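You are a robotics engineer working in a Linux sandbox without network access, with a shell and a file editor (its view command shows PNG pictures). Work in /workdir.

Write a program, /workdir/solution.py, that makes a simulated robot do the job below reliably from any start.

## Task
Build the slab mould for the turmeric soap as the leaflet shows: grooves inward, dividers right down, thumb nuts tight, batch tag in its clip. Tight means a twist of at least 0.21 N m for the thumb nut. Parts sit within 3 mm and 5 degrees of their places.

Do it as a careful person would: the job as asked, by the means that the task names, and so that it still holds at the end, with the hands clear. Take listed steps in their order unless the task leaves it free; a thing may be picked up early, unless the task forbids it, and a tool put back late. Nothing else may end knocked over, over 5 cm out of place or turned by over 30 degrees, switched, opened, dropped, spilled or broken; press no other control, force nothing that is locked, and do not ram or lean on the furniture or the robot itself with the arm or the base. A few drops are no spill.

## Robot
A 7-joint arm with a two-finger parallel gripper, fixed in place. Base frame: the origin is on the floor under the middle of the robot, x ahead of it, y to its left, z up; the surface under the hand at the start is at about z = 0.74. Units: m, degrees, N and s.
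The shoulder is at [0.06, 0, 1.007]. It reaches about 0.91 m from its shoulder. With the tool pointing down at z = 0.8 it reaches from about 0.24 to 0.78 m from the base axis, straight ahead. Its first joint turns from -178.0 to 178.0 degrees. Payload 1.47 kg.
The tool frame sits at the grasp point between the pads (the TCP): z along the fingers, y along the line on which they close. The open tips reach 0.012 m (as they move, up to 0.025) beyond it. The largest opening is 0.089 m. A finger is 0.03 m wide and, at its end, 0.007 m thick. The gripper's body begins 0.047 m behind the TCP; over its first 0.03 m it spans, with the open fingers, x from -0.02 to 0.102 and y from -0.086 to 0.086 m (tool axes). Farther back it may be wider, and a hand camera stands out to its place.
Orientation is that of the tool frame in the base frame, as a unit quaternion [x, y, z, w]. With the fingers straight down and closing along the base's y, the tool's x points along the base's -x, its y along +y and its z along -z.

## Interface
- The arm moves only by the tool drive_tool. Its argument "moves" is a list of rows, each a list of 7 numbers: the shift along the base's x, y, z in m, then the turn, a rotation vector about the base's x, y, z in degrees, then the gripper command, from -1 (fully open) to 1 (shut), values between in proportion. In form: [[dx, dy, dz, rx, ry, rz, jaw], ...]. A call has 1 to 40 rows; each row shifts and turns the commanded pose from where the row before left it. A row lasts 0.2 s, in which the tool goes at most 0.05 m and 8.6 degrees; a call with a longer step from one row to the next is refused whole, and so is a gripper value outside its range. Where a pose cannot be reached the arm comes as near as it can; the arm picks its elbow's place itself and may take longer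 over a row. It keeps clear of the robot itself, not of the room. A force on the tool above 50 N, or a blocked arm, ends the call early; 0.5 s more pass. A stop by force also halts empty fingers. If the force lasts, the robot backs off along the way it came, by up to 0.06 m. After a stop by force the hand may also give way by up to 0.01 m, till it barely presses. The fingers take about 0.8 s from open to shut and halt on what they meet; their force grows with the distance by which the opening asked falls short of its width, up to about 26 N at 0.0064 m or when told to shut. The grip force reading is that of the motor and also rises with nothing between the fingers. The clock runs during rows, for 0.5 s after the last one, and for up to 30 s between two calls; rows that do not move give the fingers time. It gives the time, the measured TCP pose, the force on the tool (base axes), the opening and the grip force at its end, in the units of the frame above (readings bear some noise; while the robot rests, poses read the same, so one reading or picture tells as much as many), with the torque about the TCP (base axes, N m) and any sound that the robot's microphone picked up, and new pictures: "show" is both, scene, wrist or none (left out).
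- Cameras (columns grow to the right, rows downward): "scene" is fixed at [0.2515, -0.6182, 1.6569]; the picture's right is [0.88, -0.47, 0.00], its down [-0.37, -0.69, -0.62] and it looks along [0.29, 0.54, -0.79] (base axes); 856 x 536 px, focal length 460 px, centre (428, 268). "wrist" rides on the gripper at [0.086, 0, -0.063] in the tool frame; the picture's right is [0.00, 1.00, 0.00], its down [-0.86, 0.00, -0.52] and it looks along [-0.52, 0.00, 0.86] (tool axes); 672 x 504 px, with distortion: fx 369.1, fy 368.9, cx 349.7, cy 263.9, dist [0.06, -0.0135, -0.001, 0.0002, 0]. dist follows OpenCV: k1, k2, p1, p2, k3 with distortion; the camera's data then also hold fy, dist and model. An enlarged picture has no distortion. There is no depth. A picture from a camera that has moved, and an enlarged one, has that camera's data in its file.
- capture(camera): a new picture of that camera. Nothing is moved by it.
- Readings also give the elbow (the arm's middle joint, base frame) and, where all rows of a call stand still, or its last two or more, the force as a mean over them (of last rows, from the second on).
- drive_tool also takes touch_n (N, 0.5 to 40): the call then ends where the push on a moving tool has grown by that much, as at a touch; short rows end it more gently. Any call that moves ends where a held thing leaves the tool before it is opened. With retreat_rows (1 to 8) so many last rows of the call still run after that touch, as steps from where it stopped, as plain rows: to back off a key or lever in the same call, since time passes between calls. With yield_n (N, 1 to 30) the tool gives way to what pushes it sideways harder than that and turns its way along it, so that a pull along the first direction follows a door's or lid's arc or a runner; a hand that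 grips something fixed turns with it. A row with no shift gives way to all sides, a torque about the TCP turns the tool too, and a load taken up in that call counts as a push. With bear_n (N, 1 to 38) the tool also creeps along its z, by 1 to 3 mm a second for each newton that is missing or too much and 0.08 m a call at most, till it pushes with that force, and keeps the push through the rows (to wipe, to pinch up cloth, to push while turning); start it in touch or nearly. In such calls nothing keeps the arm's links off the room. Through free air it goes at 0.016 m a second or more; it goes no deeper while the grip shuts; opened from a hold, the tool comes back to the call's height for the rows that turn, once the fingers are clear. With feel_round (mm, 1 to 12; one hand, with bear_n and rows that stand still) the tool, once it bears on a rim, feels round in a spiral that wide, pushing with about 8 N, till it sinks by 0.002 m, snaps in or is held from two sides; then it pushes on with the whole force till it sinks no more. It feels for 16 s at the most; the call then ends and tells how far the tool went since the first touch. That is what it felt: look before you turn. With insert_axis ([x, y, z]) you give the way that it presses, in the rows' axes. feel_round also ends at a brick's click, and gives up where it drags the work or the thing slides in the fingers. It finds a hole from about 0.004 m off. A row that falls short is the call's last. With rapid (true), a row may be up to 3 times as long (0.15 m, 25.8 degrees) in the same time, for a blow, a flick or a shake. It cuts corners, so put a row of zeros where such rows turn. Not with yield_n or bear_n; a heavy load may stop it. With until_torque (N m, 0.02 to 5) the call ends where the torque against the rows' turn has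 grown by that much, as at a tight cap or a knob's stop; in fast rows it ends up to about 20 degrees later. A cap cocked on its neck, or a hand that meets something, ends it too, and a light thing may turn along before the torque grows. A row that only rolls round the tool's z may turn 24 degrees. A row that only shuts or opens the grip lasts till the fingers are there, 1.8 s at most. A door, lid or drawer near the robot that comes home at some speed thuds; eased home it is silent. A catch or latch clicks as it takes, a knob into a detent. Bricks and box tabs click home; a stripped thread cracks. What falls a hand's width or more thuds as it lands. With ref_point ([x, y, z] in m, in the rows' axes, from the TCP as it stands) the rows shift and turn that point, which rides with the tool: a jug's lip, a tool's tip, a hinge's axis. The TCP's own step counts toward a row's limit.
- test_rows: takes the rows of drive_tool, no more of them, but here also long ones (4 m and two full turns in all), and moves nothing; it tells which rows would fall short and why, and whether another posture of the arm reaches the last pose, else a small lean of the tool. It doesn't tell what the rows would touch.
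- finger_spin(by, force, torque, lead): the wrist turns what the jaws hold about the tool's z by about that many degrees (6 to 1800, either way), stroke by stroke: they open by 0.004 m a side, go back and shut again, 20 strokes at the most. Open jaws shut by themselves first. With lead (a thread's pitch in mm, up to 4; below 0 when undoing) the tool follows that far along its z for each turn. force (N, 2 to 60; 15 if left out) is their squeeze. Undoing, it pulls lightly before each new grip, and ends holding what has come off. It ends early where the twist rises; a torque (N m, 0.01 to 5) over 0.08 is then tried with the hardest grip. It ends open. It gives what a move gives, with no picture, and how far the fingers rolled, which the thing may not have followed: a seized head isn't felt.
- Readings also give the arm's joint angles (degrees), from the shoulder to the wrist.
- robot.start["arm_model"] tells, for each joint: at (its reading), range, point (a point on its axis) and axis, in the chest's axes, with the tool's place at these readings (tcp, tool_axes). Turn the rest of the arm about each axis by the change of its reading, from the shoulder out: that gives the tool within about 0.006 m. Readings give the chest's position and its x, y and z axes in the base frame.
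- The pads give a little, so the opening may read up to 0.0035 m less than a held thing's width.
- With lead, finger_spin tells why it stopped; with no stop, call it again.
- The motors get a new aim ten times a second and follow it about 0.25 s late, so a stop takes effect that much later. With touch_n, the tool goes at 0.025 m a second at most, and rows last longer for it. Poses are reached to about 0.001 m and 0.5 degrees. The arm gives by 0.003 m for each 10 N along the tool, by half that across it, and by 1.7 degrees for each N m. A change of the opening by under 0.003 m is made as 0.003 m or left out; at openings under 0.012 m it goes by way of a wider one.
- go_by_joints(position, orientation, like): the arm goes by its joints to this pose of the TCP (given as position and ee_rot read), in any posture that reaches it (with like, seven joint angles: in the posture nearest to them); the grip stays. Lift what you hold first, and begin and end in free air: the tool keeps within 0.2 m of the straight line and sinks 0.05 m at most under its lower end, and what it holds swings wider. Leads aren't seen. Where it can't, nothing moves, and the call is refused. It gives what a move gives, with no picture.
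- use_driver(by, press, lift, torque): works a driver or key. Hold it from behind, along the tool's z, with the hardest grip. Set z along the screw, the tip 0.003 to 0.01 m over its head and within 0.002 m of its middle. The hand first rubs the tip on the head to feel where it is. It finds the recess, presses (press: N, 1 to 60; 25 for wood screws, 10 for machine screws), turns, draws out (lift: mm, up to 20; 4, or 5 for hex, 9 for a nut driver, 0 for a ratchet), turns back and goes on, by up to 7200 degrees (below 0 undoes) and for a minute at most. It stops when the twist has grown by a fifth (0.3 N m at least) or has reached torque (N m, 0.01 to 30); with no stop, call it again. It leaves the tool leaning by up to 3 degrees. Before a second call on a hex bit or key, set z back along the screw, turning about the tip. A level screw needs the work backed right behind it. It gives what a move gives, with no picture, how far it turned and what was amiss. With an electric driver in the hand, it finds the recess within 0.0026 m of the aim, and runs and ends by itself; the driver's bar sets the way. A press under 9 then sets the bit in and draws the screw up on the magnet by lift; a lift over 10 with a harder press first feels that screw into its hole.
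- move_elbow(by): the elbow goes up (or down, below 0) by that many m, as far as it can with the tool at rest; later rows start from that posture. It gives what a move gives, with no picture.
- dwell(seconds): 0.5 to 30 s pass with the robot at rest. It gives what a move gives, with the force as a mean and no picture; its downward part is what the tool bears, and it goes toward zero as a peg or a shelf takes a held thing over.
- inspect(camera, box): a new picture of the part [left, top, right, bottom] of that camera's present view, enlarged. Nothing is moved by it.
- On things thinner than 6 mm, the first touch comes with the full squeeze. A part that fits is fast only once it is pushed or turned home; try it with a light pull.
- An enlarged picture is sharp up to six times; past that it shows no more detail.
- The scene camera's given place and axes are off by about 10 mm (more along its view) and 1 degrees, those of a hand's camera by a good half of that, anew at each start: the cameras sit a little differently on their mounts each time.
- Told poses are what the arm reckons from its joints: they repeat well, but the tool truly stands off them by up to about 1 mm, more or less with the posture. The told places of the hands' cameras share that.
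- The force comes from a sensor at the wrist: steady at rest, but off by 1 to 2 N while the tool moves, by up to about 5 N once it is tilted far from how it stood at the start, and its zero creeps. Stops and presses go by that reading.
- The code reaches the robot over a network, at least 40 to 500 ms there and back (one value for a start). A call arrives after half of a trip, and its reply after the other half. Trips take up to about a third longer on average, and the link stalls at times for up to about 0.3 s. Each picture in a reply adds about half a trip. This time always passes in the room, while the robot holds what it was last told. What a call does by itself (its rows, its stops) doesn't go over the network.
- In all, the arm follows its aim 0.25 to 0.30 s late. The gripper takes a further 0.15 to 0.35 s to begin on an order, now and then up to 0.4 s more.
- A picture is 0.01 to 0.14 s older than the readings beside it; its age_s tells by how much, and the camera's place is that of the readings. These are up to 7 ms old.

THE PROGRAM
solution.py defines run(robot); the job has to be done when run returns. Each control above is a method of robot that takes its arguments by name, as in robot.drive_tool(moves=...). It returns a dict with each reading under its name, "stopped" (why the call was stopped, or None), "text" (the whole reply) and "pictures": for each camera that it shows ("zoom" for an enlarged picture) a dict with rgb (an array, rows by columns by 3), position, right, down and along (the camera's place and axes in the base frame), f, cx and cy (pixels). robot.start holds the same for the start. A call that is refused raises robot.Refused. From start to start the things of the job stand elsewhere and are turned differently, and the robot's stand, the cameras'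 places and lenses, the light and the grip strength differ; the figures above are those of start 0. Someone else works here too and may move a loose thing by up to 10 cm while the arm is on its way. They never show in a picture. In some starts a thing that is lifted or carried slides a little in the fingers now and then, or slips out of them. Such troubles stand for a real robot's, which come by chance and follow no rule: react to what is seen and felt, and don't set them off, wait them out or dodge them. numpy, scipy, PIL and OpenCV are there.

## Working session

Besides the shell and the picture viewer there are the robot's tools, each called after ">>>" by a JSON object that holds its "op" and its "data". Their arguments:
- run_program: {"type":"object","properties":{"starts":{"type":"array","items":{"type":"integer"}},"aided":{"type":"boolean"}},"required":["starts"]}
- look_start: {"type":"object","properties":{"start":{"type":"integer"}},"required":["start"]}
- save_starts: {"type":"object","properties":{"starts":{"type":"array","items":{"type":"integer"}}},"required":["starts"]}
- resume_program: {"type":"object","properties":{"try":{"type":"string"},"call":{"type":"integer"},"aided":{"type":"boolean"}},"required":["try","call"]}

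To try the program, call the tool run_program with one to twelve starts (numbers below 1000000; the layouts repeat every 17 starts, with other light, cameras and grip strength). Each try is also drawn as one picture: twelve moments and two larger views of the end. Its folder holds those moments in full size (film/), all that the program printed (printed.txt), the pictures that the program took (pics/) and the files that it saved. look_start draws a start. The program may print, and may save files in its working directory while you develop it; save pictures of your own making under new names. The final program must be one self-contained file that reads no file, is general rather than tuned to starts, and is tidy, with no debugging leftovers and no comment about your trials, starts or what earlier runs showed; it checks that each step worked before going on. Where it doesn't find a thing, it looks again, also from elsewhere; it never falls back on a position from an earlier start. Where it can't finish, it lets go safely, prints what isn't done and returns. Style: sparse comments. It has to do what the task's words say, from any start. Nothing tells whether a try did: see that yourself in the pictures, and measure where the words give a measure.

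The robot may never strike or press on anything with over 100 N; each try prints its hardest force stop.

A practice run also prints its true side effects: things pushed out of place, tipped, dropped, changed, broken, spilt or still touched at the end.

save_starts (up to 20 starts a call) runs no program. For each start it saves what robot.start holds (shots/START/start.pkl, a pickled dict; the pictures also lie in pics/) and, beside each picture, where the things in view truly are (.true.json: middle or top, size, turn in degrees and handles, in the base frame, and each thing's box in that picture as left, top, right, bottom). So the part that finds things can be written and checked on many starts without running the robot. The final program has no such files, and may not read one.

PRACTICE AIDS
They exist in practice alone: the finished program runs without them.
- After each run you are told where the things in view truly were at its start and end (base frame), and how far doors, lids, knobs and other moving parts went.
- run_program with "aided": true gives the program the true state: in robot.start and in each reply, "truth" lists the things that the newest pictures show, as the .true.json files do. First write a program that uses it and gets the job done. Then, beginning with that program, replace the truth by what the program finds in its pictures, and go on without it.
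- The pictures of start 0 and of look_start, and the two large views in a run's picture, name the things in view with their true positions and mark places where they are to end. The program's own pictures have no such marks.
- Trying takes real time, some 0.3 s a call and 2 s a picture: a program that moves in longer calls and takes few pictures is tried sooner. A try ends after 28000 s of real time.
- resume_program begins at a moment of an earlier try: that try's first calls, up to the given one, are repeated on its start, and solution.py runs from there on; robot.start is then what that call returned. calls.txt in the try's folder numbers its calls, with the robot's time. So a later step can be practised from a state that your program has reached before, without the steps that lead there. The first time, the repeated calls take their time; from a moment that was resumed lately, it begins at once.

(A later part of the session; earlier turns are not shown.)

```bash
cd /workdir; cat src/h_build.py
```

```text
    def study(self, p, height=0.22):
        """Three close pictures of a spot."""
        spot = apply(inv(self.site), p)
        return [self.peer(spot + [x, y, height], spot - 0.02 * EY, yaw, self.site) for x, y, yaw in CLOSE]

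    def examine(self, kind, T):
        """Measures a loose part that is at about T from close by, and lists it."""
        part = measure(kind, [T], self.study(T[:3, 3]), self.parts)
        log('   examined %.2f' % part.support, mm(inv(T) @ part.T), part.T[2, :3] * 100)  # dev
        if part.support < CREDIBLE:
            self.lost_at = T[:3, 3]
            raise Surprise(f"the {kind} is not where it was thought to be")
        part.examined = True
        self.loose.append(part)

    def locate(self, part):
        """Checks from above that a part is still where it was, and corrects its place."""
        view, before = self.look(), part.T
        group = [Part("frame", pose(part.p, rot(EZ, heading(part.T[:3, 0])))), part]
        if part.shape.half[0] > 0.05:
            search(group, [view], self.parts, {1: 0.006, 5: 0.03})
        search(group, [view], self.parts, {0: 0.006, 1: 0.002 if part.shape.half[0] > 0.05 else 0.006})
        support, count = refine(group, [view], self.parts, [3, 3, 0.3, 0.05, 0.05, 2])
        log('   locate %.2f %d' % (support, count), mm(inv(before) @ part.T))  # dev
        if support < 0.65 * part.support:
            raise Surprise(f"the {part.kind} has moved")

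    def fit_held(self, view, shifts, play=0.7):
        """The best fit of the held part after one of the shifts (slide in m, swing in degrees); play is its doubt along itself, in mm."""
        tool, part = self.arm.T, self.held
        along = unit(np.cross(tool[:3, 1], EZ))
        pads = pose(apply(tool, 0.01 * EZ), np.array([along, tool[:3, 1], np.cross(along, tool[:3, 1])]).T)
        yaw = 10 if part.kind == "thumb nut" else 0.2
        fits = []
        for shift in shifts:
            trial = Part(part.kind, part.T)
            group = [Part("frame", pads), trial]
            if shift:
                nudge(group, [0, 0, -shift[0], 0, shift[1] * DEG, 0])
                search(group, [view], self.parts, {2: 0.005, 4: 3 * DEG})
            if shift or play > 1:
                search(group, [view], self.parts, {0: 2 * play * MM, 2: 0.002 if shift else 0.0005})
            trial.support, _ = refine(group, [view], self.parts, [play, 0.3, 3 if shift else 0.4, 0.1, 1.5 if shift else 0.3, yaw])
            fits.append((trial.support - (0.06 + 1.5 * abs(shift[0]) + 0.002 * abs(shift[1]) if shift else 0), trial))
        score, trial = max(fits, key=lambda fit: fit[0])
        log('   in hand', np.array([fit[0] for fit in fits[:5]]) * 100, '%.2f' % trial.support, mm(inv(pads) @ trial.T @ inv(part.T) @ pads))  # dev
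        return trial

    def measure_hold(self, view, play=0.7):
        """Finds how the held part now sits in the fingers, in which it may have slid or swung."""
        part = self.held
        trial = self.fit_held(view, [None] + [(slide, 0) for slide in SLIDES], play)
        if trial.support < max(part.support - 0.12, 0.68):
            trial = self.fit_held(view, [None, *product(SLIDES, (0, 5, -5, 10, -10, 16, -16, 23, -23))], 3.5)
        part.T, self.grip.G = trial.T, inv(trial.T) @ self.arm.T

    # ------------------------------------------------------------ planning

    def is_clear(self, T, opening, part):
        """Whether the hand at T keeps clear of the table or board, the room and all parts but this one."""
        boxes, floor = hand_boxes(opening), np.clip(lowest(part.T, part.shape.boxes), TABLE, TRAY)
        near = [other for other in self.parts if other is not part and norm(other.p - T[:3, 3]) < 0.4]
        return lowest(T, boxes) > floor - 0.003 and all(
            gap(T, boxes, other.T, other.shape.hull) > 0.0015 for other in near + self.room)

    def can_work(self, part, T, path, opening, lift):
        """Whether the hand can follow the path of a grip on the part at T, coming along its fingers, and rise by lift."""
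        arm, poses = self.arm, [T @ G for G in path]
        start = poses[0]
        return (start[2, 2] < -0.3 and all(arm.reaches(P) for P in (*poses, shifted(poses[-1], lift * EZ)))
                and gap(start, hand_boxes(opening), T, part.shape.boxes) > 0.001
                and self.is_clear(start, opening, part) and self.is_clear(start @ pose(-0.035 * EZ), opening, part)
                and (abs(start[2, 1]) < 0.1 or arm.posture(start)[1] < 0.002))

    def choose(self, part, grips, goals, lift):
        """The easiest grip with which the part can be taken and brought to one of the goals, and that goal's number."""
        arm, able, options = self.arm, {}, []
        for grip in grips:
            start = part.T @ grip.path[0]
            failures = sum(max(0, 1 - apart(start, T) / 0.06) for T in self.failed)
            if arm.reaches(start) and failures < 1.2:
                options += [(grip.cost + 3 * failures + cost + max(abs(arm.swivel(start)), abs(arm.swivel(T @ grip.G))), k, grip)
                            for k, (cost, T) in enumerate(goals)]
        for _, k, grip in sorted(options, key=lambda option: option[0]):
            if grip not in able:
                able[grip] = self.can_work(part, part.T, grip.path, grip.opening, min(lift, 0.03))
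            if able[grip] and self.can_work(part, goals[k][1], [grip.G], grip.width + 0.008, lift):
                return grip, k
        return None

    def plan(self, part):
        """A grip and a place for a part that can be put in as it stands or lies."""
        kind, leaning = part.kind, abs(part.T[2, 1]) > 0.3 and part.kind not in ("clamp bar", "thumb nut")
        if kind == "thumb nut" and part.T[2, 2] < 0.99:
            return None
        places = self.placings(kind)
        goals = [(cost, self.base.T @ place) for cost, place in places]
        for _ in range(1 + (leaning and "wall" in kind)):
            grips = (lever_grips(part) if leaning else []) + (self.standing_grips(part) if abs(part.T[2, 1]) < 0.85 else [])
            choice = self.choose(part, grips, goals, ENTRY[kind] + 0.03)
            if choice:
                return choice[0], places[choice[1]][1]
            if leaning and "wall" in kind:
                part.T = part.T @ END_OVER_END
        return None

    def standing_grips(self, part):
        racked = any(other.kind == "rack" and apart(other.T, part.T) < 0.005 for other in self.room)
        return top_grips(part) + (leaning_grips(part) if "wall" in part.kind and not racked else [])

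    # ------------------------------------------------------------ taking and setting down

    def pick(self, part, grip, lift=0.03):
        arm = self.arm
        arm.jaw = jaw_for(grip.opening)
        self.travel(part.T @ grip.path[0] @ pose(-0.02 * EZ))
        self.locate(part)
        path = [part.T @ G for G in grip.path]
        near = arm.within_reach(path[0] @ pose(-0.04 * EZ))
        arm.move(self.raised(near))
        short = self.creep(near, step=0.02) or self.creep(path[0], step=0.01)
        self.failed.append(path[0])
        if short > 0.008:
            self.withdraw()
            raise Surprise("the fingers met something")
        if not short and lowest(path[0], hand_boxes(grip.width)) < lowest(part.T, part.shape.hull) + 0.001 and len(path) == 1:
            short = self.creep(shifted(path[0], -0.003 * EZ), touch=3, step=0.002)
        if short:
            arm.move(shifted(arm.T, (tip_reach(grip.width) - tip_reach(grip.opening) + 0.0004) * EZ))
        arm.grip(0)
        for T in path[1:]:
            arm.move(T, step=0.002, rest=3)
        log('   gripped %.1f short %.1f' % (arm.opening * 1e3, short * 1e3))  # dev
        if abs(arm.opening - grip.width + 0.001) > min(0.004, 0.6 * grip.width):
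            arm.grip(grip.opening)
            self.withdraw()
            raise Surprise(f"the fingers missed the {part.kind}")
        astray = untwist(inv(arm.T) @ path[-1])
        grip.G = grip.G @ inv(twist(astray * [1, 0, 1, 0, 1, 0]))
        self.loose.remove(part)
        self.held, self.grip, self.taken_at = part, grip, part.T
        upright = apart(grip.path[-1], grip.G) < 0.008
        trial = self.fit_held(self.look(), [None] if upright else [None, (0, 0), (0.006, 0), (-0.006, 0)], 2 if upright else 4)
        part.support, grip.G = trial.support, inv(trial.T) @ arm.T
        if lift and self.creep(shifted(arm.aim, lift * EZ), touch=12, step=0.01):
            self.release()
            raise Surprise(f"the {part.kind} is caught")
        self.failed.pop()

    def set_down(self, goal, fall=np.eye(4)):
        """Lowers the held part onto whatever is under the goal, lets go, and measures it where it has fallen."""
        kind, arm = self.held.kind, self.arm
        self.travel(shifted(goal @ self.grip.G, 0.03 * EZ))
        self.creep(arm.within_reach(shifted(goal @ self.grip.G, 0.025 * EZ)), step=0.02)
        self.creep(shifted(goal @ self.grip.G, -0.012 * EZ), touch=4, step=0.003)
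        sunk = min(0, (arm.T @ inv(self.grip.G))[2, 3] - goal[2, 3])
        self.release()
        self.examine(kind, shifted(goal, sunk * EZ) @ fall)

    # ------------------------------------------------------------ parts that cannot be put in as they are

    def clearances(self, part, T):
        return np.array([gap(T, part.shape.hull, other.T, other.shape.hull) for other in self.parts + self.room if other is not part])

    def is_vacant(self, part, T):
        return self.clearances(part, T)[1:].min() > 0.003

    def shelf_goals(self, part):
        """The best places to lay a plate flat so that a finger gets under its top edge."""
        goals, levers = [], sorted(lever_grips(part), key=lambda grip: grip.cost)
        for shelf in shelves(part, self.mould):
            T = self.base.T @ shelf
            if self.is_vacant(part, shifted(T, 0.012 * EZ)) and gap(T, part.shape.hull, self.base.T, self.base.shape.hull[1:]) > 0.008:
                grip = next((grip for grip in levers if self.can_work(part, T, grip.path, grip.opening + 0.002, 0.03)), None)
                if grip:
                    goals.append((grip.cost + 3 * norm(shelf[:2, 3]), T))
        log('   shelves', len(goals))  # dev
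        return sorted(goals, key=lambda goal: goal[0])[:24]

    def nut_goals(self, part):
        """Poses in the middle of the emptied racks, at which a nut is turned toward upright by a quarter turn at most."""
        spots = [rack.p * [1, 1, 0] + (TRAY + 0.0085) * EZ for rack in self.room if rack.kind == "rack" and rack.shape.hull[1, 0, 0] > 0]
        spots = [p for p in spots if all(norm(p - other.p) > 0.06 for other in self.loose if other is not part)]
        tilt = rotvec_to_upright(part.T)
        turn = Rotation.from_rotvec(tilt * min(1, 90 * DEG / max(norm(tilt), 1e-6))).as_matrix() @ part.T[:3, :3]
        return [(2 * abs(norm(p[:2]) - 0.5), pose(p + 0.0055 * EZ * (norm(tilt) > 100 * DEG), rot(EZ, yaw * DEG) @ turn))
                for p in spots for yaw in range(0, 360, 45)]

    def transfers(self, part):
        """Ways to a better posture or place, the best first: each is grips, goals, and how the part falls when let go."""
        kind, flatness, still = part.kind, abs(part.T[2, 1]), np.eye(4)
        if kind == "thumb nut":
            return [(nut_grips(part), self.nut_goals(part), still)]
        if kind == "clamp bar":
            return []
        flat = self.shelf_goals(part) if flatness > 0.7 or "wall" not in kind else []
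        if "wall" in kind:
            middle = self.base.T @ pose(part.shape.half[2] * EZ)
            goals = [(0, middle), (0, middle @ HALF_TURN)] * bool(self.is_vacant(part, middle))
            ways = [(self.standing_grips(part) * bool(flatness < 0.85) + edge_grips(part), goals, still)]
        else:
            turn = upright_frame(part)
            up = np.sign((part.T @ turn)[2, 1])
            tip = turn @ tipped(part, 45 * up, -up) @ turn
            ways = [(edge_grips(part), [(cost, T @ tip) for cost, T in flat], inv(tip))]
        if flatness > 0.7:
            ways.insert(int(flatness < 0.9), (flat_grips(part), flat, still))
        return ways

    def first_transfer(self, part, ways):
        for grips, goals, fall in ways:
            choice = self.choose(part, grips, goals, 0.03)
            if choice:
                return choice[0], goals[choice[1]][1], fall
        return None

    def finger_on(self, part, step):
        """A pose at which the shut fingertips rest on a part, and from which they can make this step."""
        top = (part.shape.half / np.maximum(np.abs(part.T[2, :3]), 1e-6)).min()
        lead = part.T[:3, 0] * (part.T[:3, 0] @ unit(step)) * part.shape.half[0]
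        for ahead, pitch, yaw in product((0, 0.4, 0.8), (0, 15, 30, 45, 55), (0, 45, -45, 90, -90)):
            R = hand(heading(part.p - self.arm.shoulder) + yaw * DEG, pitch * DEG)
            T = pose(part.p + top * EZ + ahead * lead + R @ [0.015 * np.sign(pitch), 0, -tip_reach(0)], R)
            if all(self.arm.reaches(P) and self.is_clear(P, 0.005, part) for P in (T, shifted(T, step / 2), shifted(T, step))):
                return T
        return None

    def drag(self, part, ways):
        """Slides a part, with the fingertips pressed on it, the shortest way to where it can be taken; tells whether there is one."""
        arm, start = self.arm, part.T
        least = np.minimum(self.clearances(part, start) - 0.002, 0.003)
        bounds = np.minimum(apply(inv(self.site), part.p)[:2] - 0.008, BENCH_CORNER)
        for length, turn in product((0.03, 0.06, 0.1, 0.15), (0, 180, 90, -90, 45, -45, 135, -135)):
            step = rot(EZ, heading(start[:3, 0]) + turn * DEG) @ EX * length
            free = all((self.clearances(part, shifted(start, share * step)) > least).all() for share in (0.25, 0.5, 0.75, 1))
            T = self.finger_on(part, step) if free and (apply(inv(self.site), part.p + step)[:2] > bounds).all() else None
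            if T is None:
                continue
            part.T = shifted(start, 0.75 * step)
            helps, part.T = self.plan(part) or self.first_transfer(part, ways), start
            if helps:
                break
        else:
            return False
        log('   drag', step * 1e3, T[:3, 2] * 100)  # dev
        arm.jaw = jaw_for(0.005)
        self.travel(T)
        self.locate(part)
        self.creep(arm.within_reach(shifted(T, 0.02 * EZ)), step=0.02)
        if self.creep(shifted(T, -0.012 * EZ), touch=3, step=0.003):
            arm.move(shifted(arm.T, -0.0035 * EZ), rest=2)
            self.creep(shifted(arm.aim, step), touch=10)
        self.withdraw()
        self.loose.remove(part)
        self.examine(part.kind, shifted(start, step))
        return True

    def rearrange(self, part):
        """Brings a part into a better posture or place; tells whether it could."""
        ways = self.transfers(part)
        transfer = self.first_transfer(part, ways)
< truncated lines 263-295 >
...] + 0.018) * EZ))
        for _ in range(3):
            before = self.grip.G
            self.creep(shifted(self.base.T @ place @ before, (ENTRY[kind] + 0.018) * EZ), step=0.02)
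            arm.rest()
            self.check_hold()
            view = self.look()
            self.measure_hold(view, play)
            if self.track_mould([view]) or self.track_mould([view], 0.012):
                for guide in self.guides(kind, place):
                    refine([guide], [view], self.parts + [self.held], [0.3, 0.3, 0, 0, 0, 0.15])
            if apart(before, self.grip.G) < 0.006:
                break
            arm.shift(0.02 * EZ)
        return self.target(kind, place)

    def lower(self, goal, heights, touch=8):
        """Brings the held part down by stages, averaging out the arm's lag; tells whether it came freely to the last stage."""
        arm = self.arm
        for stage, height in enumerate(heights, 1):
            arm.aim = arm.between(arm.aim, arm.T, 1 / stage)
            stop = arm.move(shifted(goal @ self.grip.G, height * EZ), step=0.003, turn=DEG, rest=4, touch_n=touch)
            log('   lower', mm(inv(shifted(goal, height * EZ)) @ arm.T @ inv(self.grip.G)))  # dev
            self.check_hold()
            if stop:
                break
        return stage == len(heights)

    def enter(self, goal):
        """Feels the held part into the first millimetres of its guides."""
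        arm, entry, free = self.arm, ENTRY[self.held.kind], self.arm.load
        if not self.lower(goal, entry + np.array([0.011, 0.005, -0.006])):
            return False
        for radius in (0.0012, 0.002, 0.0028, None):
            force, torque = arm.load - free
            log('   load %.1f %.2f' % (force, torque))  # dev
            if force < 2.5 and abs(torque) < 0.1 and self.height_left(goal, look=True) < entry - 0.003:
                return True
            if radius is None:
                return False
            turn = np.arange(1, 13) * np.pi / 6
            eight = np.c_[np.sin(turn), np.sin(2 * turn), -turn / turn[-1] * 0.0012 / radius] * radius
            arm.drive([shifted(arm.aim, goal[:3, :3] @ step) for step in eight])
            arm.shift(-0.002 * EZ * (force < 6), step=0.001, rest=4)
            self.check_hold()

    def height_left(self, goal, look=False):
        """How far the held part is above its seat; after a look, its higher end."""
        if look:
            self.measure_hold(self.look())
        ends = self.held.shape.half * [[-1, 0, 0], [1, 0, 0]] * look
        left = (apply(self.arm.T @ inv(self.grip.G), ends) - apply(goal, ends))[:, 2].max()
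        log('   left %.1f' % (left * 1e3))  # dev
        return left

    def interlock(self, goal):
        """Pecks round with the held cross divider until its slots and those of the long dividers take each other."""
        arm = self.arm
        self.creep(shifted(goal @ self.grip.G, (SLOT_THROAT + 0.006) * EZ), touch=6)
        free = arm.load
        for peck in range(14):
            spot = goal @ pose(rot(EZ, 2.4 * peck) @ EX * np.sqrt(peck) * [0.00055, 0.00035, 0]) @ self.grip.G
            arm.move(pose([*spot[:2, 3], arm.aim[2, 3]], spot[:3, :3]), rest=1)
            stop = self.creep(shifted(spot, (SLOT_THROAT - 0.003) * EZ), touch=4, step=0.001)
            force, torque = arm.load - free
            log('   peck %.1f %.2f' % (force, torque), mm(inv(goal) @ arm.T @ inv(self.grip.G))[:3])  # dev
            if not stop and force < 2 and abs(torque) < 0.06:
                return True
            arm.shift((arm.T[2, 3] + 0.0012 - arm.aim[2, 3]) * EZ, rest=1)
            if peck % 4 == 2:
                arm.move(*[shifted(arm.aim, goal[:3, 0] * s) for s in (0.0028, -0.0028, 0)], step=0.001)
                self.measure_hold(self.look())
        return False

    def sink(self, goal):
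        """Pushes the held part down to its seat, levelling and shaking it where it sticks."""
        arm = self.arm
        # A firm push would make the tag spring aslant as it is let go.
        push, step = (3, 0.001) if self.held.kind == "batch tag" else (8, 0.005)
        for attempt in range(4):
            T = arm.T @ inv(self.grip.G)
            tilt = rotvec(goal[:3, :3] @ T[:3, :3].T) @ goal[:3, 1]
            if abs(tilt) > 0.7 * DEG:
                arm.move(about(T[:3, 3], rot(goal[:3, 1], tilt)) @ arm.aim, turn=DEG)
            self.creep(shifted(arm.aim, ((goal @ self.grip.G)[2, 3] - 0.012 - arm.aim[2, 3]) * EZ), push, step)
            if self.height_left(goal) < 0.0015 or self.height_left(goal, look=True) < 0.002:
                return True
            shakes = np.array([(0, 1), (0, -1), (0, 0), (1, 0), (-1, 0), (0, 0)]) * 0.0006 * (attempt + 2)
            arm.drive([shifted(arm.aim, goal[:3, :2] @ shake) for shake in np.repeat(shakes, 2, axis=0)])
        return self.height_left(goal) < min(0.02, ENTRY[self.held.kind] / 2)

    def onto_stud(self, goal):
        """Lowers the held nut until it rests on the start of the thread."""
        arm = self.arm
        if not self.lower(goal, (0.022, 0.015, 0.0), touch=6):
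            return False
        if self.height_left(goal) > THREAD:
            arm.drive([arm.aim] * 3, bear_n=8, feel_round=3)
            log('   felt', arm.reply['text'][arm.reply['text'].rfind(']]') + 2:])  # dev
            arm.aim = arm.T
            self.check_hold()
        return any(0.002 < self.height_left(goal, look) < THREAD for look in (False, True))

    def spin(self, by, torque):
        """Turns the nut between the fingers; tells whether its twist rose to the torque asked for."""
        arm = self.arm
        arm.reply = self.robot.finger_spin(by=by, lead=1.0, torque=torque)
        arm.aim, arm.jaw = arm.T, jaw_for(0.038)
        log('   spin', arm.reply['text'][arm.reply['text'].rfind(']]') + 2:].replace('\n', '; '), 'z %.1f' % (arm.T[2, 3] * 1e3))  # dev
        return "rose to the torque" in (arm.reply["stopped"] or "")

    def tighten(self, goal):
        """Runs the held nut down its stud until it is twice found tight; asks for less where the fingers slip round it."""
        arm, tight = self.arm, 0
        arm.shift((arm.T[2, 3] - arm.aim[2, 3] - 0.001) * EZ)
        self.held = None
        seat = goal[2, 3] + 0.0085 - 0.012 + tip_reach(0.028)
        for torque in TORQUES:
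            tight += self.spin(90 if tight else 1800, torque)
            if tight == 2 or "nothing" in (arm.reply["stopped"] or ""):
                break
            self.creep(pose([*goal[:2, 3], seat], hand(heading(arm.aim[:3, 0]))), step=0.002)
        arm.grip(0.042)
        arm.shift(0.06 * EZ, step=0.015)
        arm.unwind()
        if tight < 2:
            self.lost_at = goal[:3, 3]
            raise Surprise("the nut did not come tight")

    def put_in(self, place):
        """Puts the held part into its place and returns its pose there; puts it back if it will not go in."""
        part, arm = self.held, self.arm
        for attempt in range(5):
            goal = self.hover(place, 0.7 + min(attempt, 2))
            if part.kind == "thumb nut" and self.onto_stud(goal):
                self.tighten(goal)
                return goal
            if part.kind != "thumb nut" and self.enter(goal) and (part.kind != "cross divider" or self.interlock(goal)) and self.sink(goal):
                self.release()
                return goal
            log('   BACK OUT')  # dev
            rise = (goal @ self.grip.G)[2, 3] + ENTRY[part.kind] + 0.03 - arm.aim[2, 3]
            if self.creep(shifted(arm.aim, max(rise, 0.02) * EZ), touch=20):
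                self.release()
                raise Surprise(f"the {part.kind} is stuck")
        self.set_down(self.taken_at)
        raise Surprise(f"the {part.kind} does not go in")

    # ------------------------------------------------------------ checking

    def register(self, view, part):
        """Takes the arm's small errors out of a view, by all of the mould but this part."""
        known, before = [other for other in self.mould if other is not part], self.base.T
        search(known, [view], self.parts, {0: 0.003, 1: 0.003})
        support, count = refine(known, [view], self.parts, [1.5, 1.5, 1, 0.2, 0.2, 0.3])
        log('   register %.2f %d' % (support, count), mm(inv(before) @ self.base.T))  # dev
        back = before @ inv(self.base.T)
        view.told = back @ view.told
        for other in known:
            other.T = back @ other.T

    def misfit(self, part, views):
        """The part as the views show it, or None if they show it in its place."""
        others = [other for other in self.parts if other is not part]
        trial, nut = Part(part.kind, part.T), part.kind == "thumb nut"
        if nut:
            search([trial], views, others, {5: np.pi / 8})
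        trial.support, count = refine([trial], views, others, [1, 1, 2, 0.5, 0.5, 10 if nut else 0.5])
        log('   check %.2f %d' % (trial.support, count), mm(inv(self.base.T @ part.place) @ trial.T))  # dev
        if trial.support < 0.75:
            starts = [shifted(part.T, z * EZ) for z in (0, 0.008, 0.018, 0.03)] + [part.T @ tipped(part, a, 0) for a in (6, -6)]
            trial = best_fit(part.kind, [trial.T] + starts, views, others, 0.6)
            log('   recheck %.2f' % trial.support, mm(inv(self.base.T @ part.place) @ trial.T))  # dev
        if trial.support > 0.55 and self.offset(trial, part.place) < FIT:
            part.T = shifted(trial.T, (part.p[2] - trial.p[2]) * EZ) if nut else part.T
            return None
        return trial

    def offset(self, part, place):
        """How far the ends of a part's top are beside or above where they belong."""
        marks = part.shape.half * [[-1, 0, 1], [1, 0, 1]] * [part.kind != "thumb nut", 1, 1]
        return norm(np.maximum(apply(part.T, marks) - apply(self.base.T @ place, marks), [-1, -1, 0]), axis=1).max()

    def confirm(self, part):
        """Checks from above and aslant that a part is in its place, and measures where all others now stand."""
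        self.mould.append(part)
        top, views = apply(part.place, part.shape.half[2] * EZ), [self.overview()]
        for side in (1, -1) if part.kind == "batch tag" else (1 if top[0] >= 0 else -1,):
            views.append(self.peer(top + [-0.08 * side, 0.08, 0.2], top + [0.025 * side, -0.025, 0], 45 * side))
        for other in self.mould[2:-1]:
            refine([other], views[:1], self.parts, [1, 1, 0, 0, 0, 10 if "nut" in other.kind else 0.4])
        for view in views:
            self.register(view, part)
        astray = self.misfit(part, views)
        if astray is None:
            refine([part], views, self.parts, [1, 1, 0, 0, 0, 10 if "nut" in part.kind else 0.4])
            return
        log('   NOT IN PLACE')  # dev
        self.mould.remove(part)
        if astray.support < 0.62:
            self.lost_at = part.p
            raise Surprise(f"the {part.kind} is not in its place")
        self.loose.append(astray)

    # ------------------------------------------------------------ the whole job

    def adopt(self, part):
        """Takes a loose part that has come to sit in a free place as put in; a nut there is tightened. Tells whether it sat so."""
        nut = part.kind == "thumb nut"
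        place = min((place for _, place in self.placings(part.kind)), key=lambda place: apart(self.base.T @ place, part.T))
        goal = self.base.T @ place
        if nut and norm((part.p - goal[:3, 3])[:2]) < 0.004 and part.T[2, 2] > 0.97 and part.p[2] > goal[2, 3] - 0.004:
            choice = self.choose(part, top_grips(part), [(0, goal)], 0.02)
            if not choice:
                return False
            self.pick(part, choice[0], lift=0)
            self.lower(goal, (0.0,), touch=6)
            self.tighten(goal)
        elif self.offset(part, place) < FIT and apart(goal, part.T) < 0.01:
            self.loose.remove(part)
        else:
            return False
        log('# adopted', part.kind)  # dev
        part.T, part.place = self.target(part.kind, place), place
        self.confirm(part)
        return True

    def is_in_the_way(self, part):
        """Whether a loose part lies on the mould, or on another loose part."""
        space = self.base.shape.hull[:1] * [1, 1, 0] + [[0, 0, 0], [0, 0, 0.1]]
        return gap(self.base.T, space, part.T, part.shape.hull) < 0 or any(
            other.p[2] < part.p[2] and gap(part.T, part.shape.hull, other.T, other.shape.hull) < 0.001 for other in self.loose)

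    def add(self, kind):
        """Puts in one part of this kind, or gets one ready for it."""
        for part in [part for part in self.loose if part.kind == kind and not part.examined]:
            if part.support < SURE or part.T[2, 2] < 0.98:
                self.loose.remove(part)
                self.examine(kind, part.T)
        parts = [part for part in self.loose if part.kind == kind]
        if not parts:
            raise Surprise(f"no {kind} is in sight")
        if any(self.adopt(part) for part in parts):
            return
        for group in ([part for part in parts if self.is_in_the_way(part)], parts):
            plans = [(part, *plan) for part in group for plan in [self.plan(part)] if plan]
            if plans:
                part, grip, place = max(plans, key=lambda plan: abs(plan[1].G[0, 2]) - norm(plan[0].p - self.base.p) / 10)
                log('#', kind, apply(inv(self.site), part.p) * 1e3, part.T[2, :3] * 100, 'cost %.2f' % grip.cost, 'G', mm(grip.G)[:3], 'z', grip.G[:3, 2] * 100, '%.0fs' % self.arm.reply['time_s'])  # dev
                self.pick(part, grip)
                part.T, part.place = self.put_in(place), place
                return self.confirm(part)
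            if group: log('# rearrange', kind, [(apply(inv(self.site), part.p) * 1e3, part.T[2, :3] * 100) for part in group])  # dev
            if any(self.rearrange(part) for part in group):
                return
        raise Surprise(f"there is no way to take the {kind}")

    def build(self):
        self.survey("long wall", self.begin())
        for kind in PLACES:
            setbacks = 0
            for _ in range(len(PLACES[kind]) + 20):
                if not self.free_places(kind):
                    break
                try:
                    self.add(kind)
                except Surprise as surprise:
                    log('SURPRISE', surprise)  # dev
                    setbacks += 1
                    if setbacks > 8:
                        raise Trouble(str(surprise)) from None
                    self.survey(kind)
            if self.free_places(kind):
                raise Trouble(f"a {kind} does not stay in its place")

    def stand_clear(self):
        """Sets down anything still held, and lifts the hand clear."""
        arm = self.arm
        if self.held:
            arm.move(pose([*arm.aim[:2, 3], TABLE], arm.aim[:3, :3]), step=0.005, touch_n=4)
            self.release()
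        arm.move(self.raised(shifted(arm.aim, 0.03 * EZ)))
```

```bash
cd /workdir; sed -n 260,298p src/h_build.py; cat src/g_job.py
```

```text
        """Brings a part into a better posture or place; tells whether it could."""
        ways = self.transfers(part)
        transfer = self.first_transfer(part, ways)
        if transfer is None:
            return self.drag(part, ways)
        log('   transfer cost %.2f' % transfer[0].cost, mm(transfer[0].G), 'open %.0f' % (transfer[0].opening * 1e3), len(transfer[0].path))  # dev
        self.pick(part, transfer[0])
        self.set_down(*transfer[1:])
        return True

    # ------------------------------------------------------------ putting in

    def guides(self, kind, place):
        """The parts of the mould whose grooves or slots take a part at this place."""
        kinds = ("long wall", "short wall", "long divider") if "wall" in kind or "divider" in kind else ()
        return [part for part in self.mould if part.kind in kinds and abs(part.place[:3, 0] @ place[:3, 0]) < 0.5]

    def target(self, kind, place):
        """Where a part belongs, given where the grooves and slots that take it truly stand."""
        goal, ends, slots = self.base.T @ place, [], []
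        for guide in self.guides(kind, place):
            along = (guide.place[:3, 3] - place[:3, 3]) @ place[:3, 0]
            point = apply(inv(goal) @ guide.T @ inv(guide.place) @ place, along * EX)
            (ends if "wall" in guide.kind else slots).append(point * [1, 1, 0])
        if len(ends) < 2:
            return goal
        first, last = sorted(ends, key=lambda point: point[0])
        middle = (first + last) / 2
        if slots:
            middle = middle + np.clip((np.mean(slots, axis=0) - middle) * [1, 0.5, 0], -0.001, 0.001)
        return goal @ pose(middle, rot(EZ, heading(last - first)))

    def hover(self, place, play):
        """Brings the held part over its place and measures both; returns the pose at which it belongs."""
        arm, kind = self.arm, self.held.kind
        self.travel(shifted(self.base.T @ place @ self.grip.G, (ENTRY[kind] + 0.018) * EZ))
        for _ in range(3):
            before = self.grip.G
            self.creep(shifted(self.base.T @ place @ before, (ENTRY[kind] + 0.018) * EZ), step=0.02)


# ---------------------------------------------------------------- the job

CLEAR = TABLE + 0.125
TORQUES = (0.32,) * 4 + (0.28,) * 2 + (0.24,) * 4
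BENCH_CORNER = np.array([-0.53, -0.13])
THREAD = 0.008
FIT = 0.0028
SLOT_THROAT = 0.0221
SLIDES = (0.0, 0.008, 0.016, 0.024)
CLOSE = ((-0.08, -0.03, 50), (0.08, -0.03, -50), (0, 0.03, 0))
SWEEP = [((0, -0.06, 0.38), (0, -0.06, 0), 0)] + [
    ((side * x, y, z), (side * to_x, to_y, 0), 0) for side in (-1, 1)
    for (x, y, z), (to_x, to_y) in (((0.19, -0.07, 0.36), (0.30, -0.06)), ((0.34, -0.15, 0.33), (0.34, -0.16)),
                                    ((0.47, -0.07, 0.36), (0.42, -0.06)), ((0.35, 0.03, 0.37), (0.37, 0.02)))]


class Job:
    def __init__(self, robot):
        self.robot, self.arm, self.lens = robot, Arm(robot), Lens()
        self.base = self.site = None
        self.mould, self.loose, self.room, self.failed = [], [], [], []
        self.held = self.grip = self.taken_at = self.lost_at = None

    @property
    def parts(self):
        return self.mould + self.loose

    def free_places(self, kind):
        return [place for place in PLACES[kind]
                if not any(part.kind == kind and norm(part.place[:3, 3] - place[:3, 3]) < 0.01 for part in self.mould)]

    def placings(self, kind):
        """The free places with every turn in which a part may sit there, each with a cost."""
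        count = 1 if "wall" in kind else 8 if kind == "thumb nut" else 2
        return [(0.6 * rank * (kind == "long wall"), place @ pose(R=rot(EZ, 2 * np.pi * k / count)))
                for rank, place in enumerate(self.free_places(kind)) for k in range(count)]

    # ------------------------------------------------------------ moving about

    def raised(self, T):
        low = lowest(T, hand_boxes(self.arm.opening))
        if self.held:
            low = min(low, lowest(T @ inv(self.grip.G), self.held.shape.hull))
        return self.arm.within_reach(shifted(T, max(0, CLEAR - low) * EZ))

    def off_furniture(self, T):
        for thing, away in zip(self.room, (-EY, EX)):
            while gap(T, hand_boxes(0.005), thing.T, thing.shape.hull) < 0.005:
                T = shifted(T, self.site[:3, :3] @ away * 0.005)
        return T

    def travel(self, T):
        """Goes to T, or to above it, at a height that clears everything."""
        arm = self.arm
        for _ in range(3):
            start, end = self.raised(arm.aim), self.raised(T)
            stop = arm.move(start, *[self.raised(P) for P in arm.line(start, end, 0.034, 7 * DEG)], step=0.045, turn=8.4 * DEG, rest=2)
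            self.check_hold()
            if not stop and apart(arm.T, end) < 0.006:
                arm.elbow_up()
                return self.check_hold()
            log('   travel short', mm(inv(end) @ arm.T), arm.reply['joint angles'])  # dev
            arm.aim = arm.T
            arm.move(self.raised(shifted(arm.aim, 0.1 * EZ - 0.07 * unit(arm.aim[:3, 3] * [1, 1, 0]))))
            arm.unwind()
            arm.elbow_up()
        raise Trouble("the arm does not get to its place")

    def check_hold(self):
        if self.held and self.arm.opening < min(self.grip.width - 0.002, 0.8 * self.grip.width):
            log('   DROPPED', self.arm.T[:3, 3] * 1e3)  # dev
            self.held, self.lost_at = None, self.arm.T[:3, 3]
            raise Surprise("the part slipped out")

    def creep(self, T, touch=6.0, step=0.005):
        """Moves to T until it touches something; returns how far it is left from T."""
        stop = self.arm.move(T, step=step, touch_n=touch, rest=1)
        self.check_hold()
        return norm(self.arm.T[:3, 3] - T[:3, 3]) + 1e-6 if stop else 0.0

    def release(self):
        """Takes the push off what is held, lets go and draws back."""
        arm = self.arm
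        arm.shift((arm.T[2, 3] - arm.aim[2, 3]) * EZ, rest=3)
        self.held = None
        arm.grip(self.grip.width + 0.008)
        self.withdraw()

    def withdraw(self):
        self.arm.move(self.arm.within_reach(self.arm.aim @ pose(-0.055 * EZ)), step=0.015)

    # ------------------------------------------------------------ looking

    def look(self):
        picture = self.robot.inspect(camera="wrist", box=[0, 0, 672, 504])
        keep(self, picture)  # dev
        if self.held:
            self.held.T = self.arm.T @ inv(self.grip.G)
        return View(picture["pictures"]["zoom"], self.arm.T, self.arm.opening, self.lens)

    def peer(self, eye, target, yaw=0, frame=None):
        """A picture from eye toward target, both in the base's frame, from as near as the arm gets."""
        frame = self.base.T if frame is None else frame
        eye, target = apply(frame, [eye, target])
        for _ in range(3):
            along = unit(target - eye)
            down = unit(np.cross(along, rot(EZ, yaw * DEG) @ frame[:3, 0]))
            T = self.arm.within_reach(self.off_furniture(pose(eye, np.array([np.cross(down, along), down, along]).T) @ inv(CAMERA)))
            eye = apply(T, CAMERA[:3, 3])
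        if not self.held:
            self.arm.jaw = jaw_for(0.005)
        self.travel(T)
        self.arm.rest(2)
        return self.look()

    def search_base(self):
        views = []
        for bearing in np.radians([-35, 10, 55, 100, -80]):
            self.travel(pose(self.arm.shoulder * [1, 1, 0] + rot(EZ, bearing) @ [0.42, 0, 1.15], hand(bearing, 40 * DEG)))
            self.arm.rest(2)
            views.append(self.look())
            if len(views) >= 3:
                if self.base is None:
                    self.lens.cast = colour_cast(views)
                T = find_base(views)
                if T is not None:
                    return T
        raise Trouble("the mould base is not to be seen")

    def begin(self):
        """Finds the base, and with its liner the true seat of the camera."""
        arm = self.arm
        arm.jaw = jaw_for(0.005)
        arm.shift(max(0, 1.1 - arm.aim[2, 3]) * EZ)
        arm.unwind()
        arm.elbow_up()
        for _ in range(3):
            self.lens.seat = np.eye(4)
            T = self.search_base()
            self.base = Part("base", T)
            views = [self.peer(eye, (0, -0.01, 0), yaw) for eye, yaw in
                     (((0.11, -0.04, 0.22), -100), ((0.1, 0.03, 0.25), -20), ((0, 0, 0.3), 0),
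                      ((-0.1, 0.03, 0.25), 20), ((-0.11, -0.04, 0.22), 100))]
            for windows in ((16, 12, 10, 8), (10, 8, 6, 5), (4, 3, 2.5), (2.5, 1.5, 1, 1)):
                support = calibrate(self.lens, self.base, [], views, windows)
            log('cal %.2f' % support, 'seat', mm(self.lens.seat), 'base', mm(inv(T) @ self.base.T))  # dev
            if support > 0.8:
                self.mould = [self.base, Part("clip", self.base.T)]
                self.site, self.room, self.lens.blur = self.base.T, furniture(self.base.T), blur_of(self.base, views)
                return views
        raise Trouble("the mould base cannot be measured")

    def track_mould(self, views, span=0.004):
        """Follows the mould by small moves; tells whether the views bear it out."""
        before = [part.T for part in self.mould]
        others = self.parts + [self.held] * bool(self.held)
        search(self.mould, views, others, {0: span, 1: span})
        if span > 0.005:
            for spans in ({0: 0.004, 5: 0.04}, {1: 0.004, 5: 0.02}, {0: 0.003, 1: 0.003}):
                search(self.mould, views, others, spans)
        support, count = refine(self.mould, views, others, [2, 2, 0.5, 0.03, 0.03, 0.5])
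        log('   mould %.2f %d' % (support, count), mm(inv(before[0]) @ self.base.T))  # dev
        if support > 0.62 and count > 15:
            return True
        for part, T in zip(self.mould, before):
            part.T = T
        return False

    def overview(self):
        """A picture of the whole mould, wherever it has got to."""
        for _ in range(3):
            view = self.peer((0, -0.02, 0.29), (0, -0.045, 0))
            if self.track_mould([view]) or self.track_mould([view], 0.015):
                return view
            nudge(self.mould, untwist(inv(self.base.T) @ self.search_base()))
        raise Trouble("the mould is not to be made out")

    def survey(self, kind, first=()):
        """Finds all loose parts anew, and looks closer until those of this kind are among them.

        With the first views of the base, the camera's seat is fitted once more to all that is found.
        """
        earlier, self.loose = self.loose, []
        wanted = {name: len(self.free_places(name)) for name in PLACES}
        views = [self.overview()] + [self.peer(*sight, frame=self.site) for sight in SWEEP]
        if first:
            earlier = find_parts(views, self.mould, wanted)
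            calibrate(self.lens, self.base, earlier, first + views, (2.5, 1.5, 1.5, 1, 1))
            self.mould[1].T = self.base.T
        else:
            earlier += [Part(kind, shifted(self.base.T @ place, z * EZ)) for place in self.free_places(kind) for z in (0, 0.006)]
        spots = [apply(self.site, [x, y, 0]) for x in (0.33, -0.38, 0) for y in (-0.12, 0.06)]
        if self.lost_at is not None:
            spots.insert(0, np.r_[self.lost_at[:2], self.site[2, 3]])
        studied = []
        for _ in range(12):
            earlier = self.loose = find_parts(views, self.mould, wanted, earlier)
            own = [part for part in self.loose if part.kind == kind]
            doubts = [part.p for part in own if part.support < SURE]
            if len(own) < wanted[kind]:
                doubts += spots
            doubts = [p for p in doubts if all(norm((p - other)[:2]) > 0.05 for other in studied)]
            if not doubts:
                break
            studied.append(doubts[0])
            views += self.study(doubts[0], 0.25)
        self.lost_at = None
        if first:
            self.room += racks(self.loose)
        log('survey', ' '.join('%s%s%.0f' % (p.kind[0], p.kind.split()[1][0], p.support * 100) for p in self.loose), len(views), 'seat', mm(self.lens.seat), usage())  # dev
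```

```bash
cd /workdir; cat src/a_base.py src/b_arm.py src/i_run.py
```

```text
"""Builds the slab mould: finds every part with the hand camera, fits it to its place and checks it."""
from itertools import product

import cv2
import numpy as np
from numpy.linalg import inv, norm
from scipy.spatial.transform import Rotation

MM = 1e-3
DEG = np.pi / 180
EX, EY, EZ = np.eye(3)


class Trouble(Exception):
    """A step that cannot be finished."""


class Surprise(Exception):
    """Things are not where they were thought to be: look again."""


# ---------------------------------------------------------------- poses

def rot(axis, angle):
    return Rotation.from_rotvec(np.asarray(axis, float) * angle).as_matrix()


def pose(p=(0, 0, 0), R=None):
    T = np.eye(4)
    T[:3, 3] = p
    if R is not None:
        T[:3, :3] = R
    return T


def apply(T, P):
    return np.asarray(P) @ T[:3, :3].T + T[:3, 3]


def shifted(T, d):
    return pose(T[:3, 3] + d, T[:3, :3])


def about(p, R):
    return pose(p - R @ p, R)


def twist(d):
    return pose(d[:3], Rotation.from_rotvec(d[3:]).as_matrix())


def rotvec(R):
    return Rotation.from_matrix(R).as_rotvec()


def untwist(T):
    return np.r_[T[:3, 3], rotvec(T[:3, :3])]


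def apart(a, b):
    """A distance between two poses, in which a radian counts for 0.1 m."""
    return norm(untwist(inv(a) @ b) * [1, 1, 1, 0.1, 0.1, 0.1])


def unit(v):
    return v / np.maximum(norm(v, axis=-1, keepdims=True), 1e-12)


def heading(v):
    return np.arctan2(v[1], v[0])


def wrap(a):
    return (a + np.pi) % (2 * np.pi) - np.pi


def hand(yaw, pitch=0.0):
    """Fingers down, the camera's side toward yaw, and the fingers swung toward that side by pitch."""
    return rot(EZ, yaw) @ rot(EX, np.pi) @ rot(EY, pitch)


def jaw_for(opening):
    return float(np.clip(0.978 - opening / 0.0452, -1, 1))


def tip_reach(opening):
    """How far the fingertips stand beyond the TCP."""
    return np.interp(opening, [0, 0.02, 0.035, 0.05, 0.065, 0.089], [0.0248, 0.0248, 0.024, 0.0224, 0.0196, 0.012])


# ---------------------------------------------------------------- arm

class Arm:
    FOLD, STRETCH = 0.2, 0.632

    def __init__(self, robot):
        self.robot = robot
        self.reply = robot.start
        self.jaw = -1.0
        self.aim = self.T
        model = robot.start["arm_model"]
        chest = pose(robot.start["chest position"], np.array(robot.start["chest axes"]).T)
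        self.at = np.radians(model["at"])
        self.limits = np.radians(model["range"])
        self.points = apply(chest, model["point"])
        self.axes = unit(np.array(model["axis"]) @ chest[:3, :3].T)
        self.home = chest @ pose(model["tcp"], np.array(model["tool_axes"]).T)
        self.shoulder = self.points[1]

    @property
    def T(self):
        return pose(self.reply["position"], Rotation.from_quat(self.reply["ee_rot"]).as_matrix())

    @property
    def load(self):
        """The upward force on the tool, and the torque about the line on which the fingers close."""
        force = self.reply.get("mean force", self.reply["wrist_force"])
        return np.array([force[2], self.reply["ft_torque"] @ self.T[:3, 1]])

    @property
    def opening(self):
        return self.reply["gripper_width"]

    def forward(self, q):
        T, J = np.eye(4), np.zeros((6, 7))
        for i in range(7):
            axis, point = T[:3, :3] @ self.axes[i], apply(T, self.points[i])
            J[:3, i], J[3:, i] = np.cross(point, axis), axis
            T = T @ about(self.points[i], rot(self.axes[i], q[i] - self.at[i]))
        T = T @ self.home
        J[:3] += np.cross(J[3:].T, T[:3, 3]).T
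        return T, J

    def posture(self, T):
        """Joint angles for T with the elbow up, and how far they leave the tool from it."""
        q = np.array([self.bearing(T), 0.3, 0, 1.7, 0, 1.2, -self.swivel(T)])
        free = [0, 1, 3, 4, 5, 6]
        for _ in range(60):
            now, J = self.forward(q)
            e = np.r_[T[:3, 3] - now[:3, 3], rotvec(T[:3, :3] @ now[:3, :3].T)]
            if norm(e) < 1e-4:
                break
            J = J[:, free]
            q[free] += np.clip(J.T @ np.linalg.solve(J @ J.T + 1e-4 * np.eye(6), e), -0.25, 0.25)
            q = np.clip(q, self.limits[:, 0] + 0.08, self.limits[:, 1] - 0.08)
        return q, norm(e)

    def bearing(self, T):
        return heading(T[:3, 3] - self.shoulder)

    def swivel(self, T):
        """Turn of the hand from the middle of the wrist's range."""
        return wrap(heading(T[:3, 1]) + np.pi / 2 - self.bearing(T))

    def stretch(self, T):
        """Distance from shoulder to wrist that T needs."""
        d = T[:3, 3] - 0.247 * T[:3, 2] - self.shoulder
        along = d @ T[:3, 2]
        return np.hypot(norm(d - along * T[:3, 2]) - 0.076, along)

    def reaches(self, T):
        return self.FOLD < self.stretch(T) < self.STRETCH and abs(self.swivel(T)) < 160 * DEG

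    def within_reach(self, T):
        """T, moved toward or away from the shoulder as far as the arm needs."""
        for _ in range(100):
            if self.FOLD < self.stretch(T) < self.STRETCH:
                break
            outward = unit((T[:3, 3] - 0.247 * T[:3, 2] - self.shoulder) * [1, 1, 0])
            T = shifted(T, outward * 0.003 * np.sign(0.4 - self.stretch(T)))
        return T

    def drive(self, poses, **options):
        """One row for each pose. Returns why it stopped, or None."""
        for first in range(0, len(poses), 40):
            path = [self.aim] + list(poses[first:first + 40])
            rows = [[*(b[:3, 3] - a[:3, 3]), *np.degrees(rotvec(b[:3, :3] @ a[:3, :3].T)), self.jaw]
                    for a, b in zip(path, path[1:])]
            self.reply = self.robot.drive_tool(moves=np.round(rows, 6).tolist(), **options)
            self.aim = path[-1]
            if self.reply["stopped"]:
                here = self.T
                near = [self.between(a, b, s) for a, b in zip(path, path[1:]) for s in np.linspace(0, 1, 11)]
                self.aim = min(near, key=lambda T: apart(T, here))
                if apart(self.aim, here) > 0.003:
                    self.aim = here
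                log('      stop:', self.reply["stopped"][:90])  # dev
                return self.reply["stopped"]
        return None

    @staticmethod
    def between(a, b, s):
        R = Rotation.from_rotvec(s * rotvec(b[:3, :3] @ a[:3, :3].T)).as_matrix() @ a[:3, :3]
        return pose(a[:3, 3] + s * (b[:3, 3] - a[:3, 3]), R)

    def line(self, a, b, step=0.04, turn=8 * DEG):
        """Poses from a to b, turning the way that keeps the wrist in its range."""
        yaw = self.swivel(b) - self.swivel(a) + wrap(self.bearing(b) - self.bearing(a))
        back = pose(b[:3, 3], rot(EZ, -yaw) @ b[:3, :3])
        angle = np.hypot(yaw, norm(rotvec(back[:3, :3] @ a[:3, :3].T)))
        n = int(max(1, np.ceil(norm(b[:3, 3] - a[:3, 3]) / step), np.ceil(angle / turn)))
        poses = []
        for s in np.arange(1, n + 1) / n:
            T = self.between(a, back, s)
            poses.append(pose(T[:3, 3], rot(EZ, s * yaw) @ T[:3, :3]))
        return poses

    def move(self, *goals, step=0.04, turn=8 * DEG, rest=0, **options):
        poses = [self.aim]
        for goal in goals:
            poses += self.line(poses[-1], goal, step, turn)
        return self.drive(poses[1:] + [poses[-1]] * rest, **options)

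    def shift(self, d, **options):
        return self.move(shifted(self.aim, d), **options)

    def unwind(self):
        """Turns the wrist to the middle of its range."""
        turn = np.radians(self.reply["joint angles"][6])
        n = int(abs(turn) / (8 * DEG)) + 1
        self.drive([self.aim @ pose(R=rot(EZ, -turn * k / n)) for k in range(1, n + 1)])

    def elbow_up(self):
        """Brings the arm back to its upright posture where it has drifted from it."""
        drift = abs(self.reply["joint angles"][2])
        if drift < 18:
            return
        q, miss = self.posture(self.aim)
        try:
            if drift > 33:
                self.reply = self.robot.move_elbow(by=0.3)
            if miss < 0.002:
                self.reply = self.robot.go_by_joints(position=self.aim[:3, 3].tolist(), like=np.degrees(q).tolist(),
                                                     orientation=Rotation.from_matrix(self.aim[:3, :3]).as_quat().tolist())
        except self.robot.Refused:
            log('   refused')  # dev
            self.aim = self.T

    def grip(self, opening):
        self.jaw = 1.0 if opening <= 0 else jaw_for(opening)
        return self.drive([self.aim] * 3)

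    def rest(self, rows=4):
        return self.drive([self.aim] * rows)



def run(robot):
    job, reason = Job(robot), None
    try:
        job.build()
    except Exception as error:
        reason = error
    try:
        job.stand_clear()
    except (Surprise, robot.Refused) as error:
        print(f"The hand did not get clear: {error}")
    missing = [f"{len(job.free_places(kind))} x {kind}" for kind in PLACES if job.free_places(kind)]
    if reason or missing:
        print(f"Not done ({reason}). Still to be put in or checked: {', '.join(missing) or 'the ' + job.mould[-1].kind}.")
    else:
        print("The mould is built, its nuts are tight and the tag is in its clip.")
```

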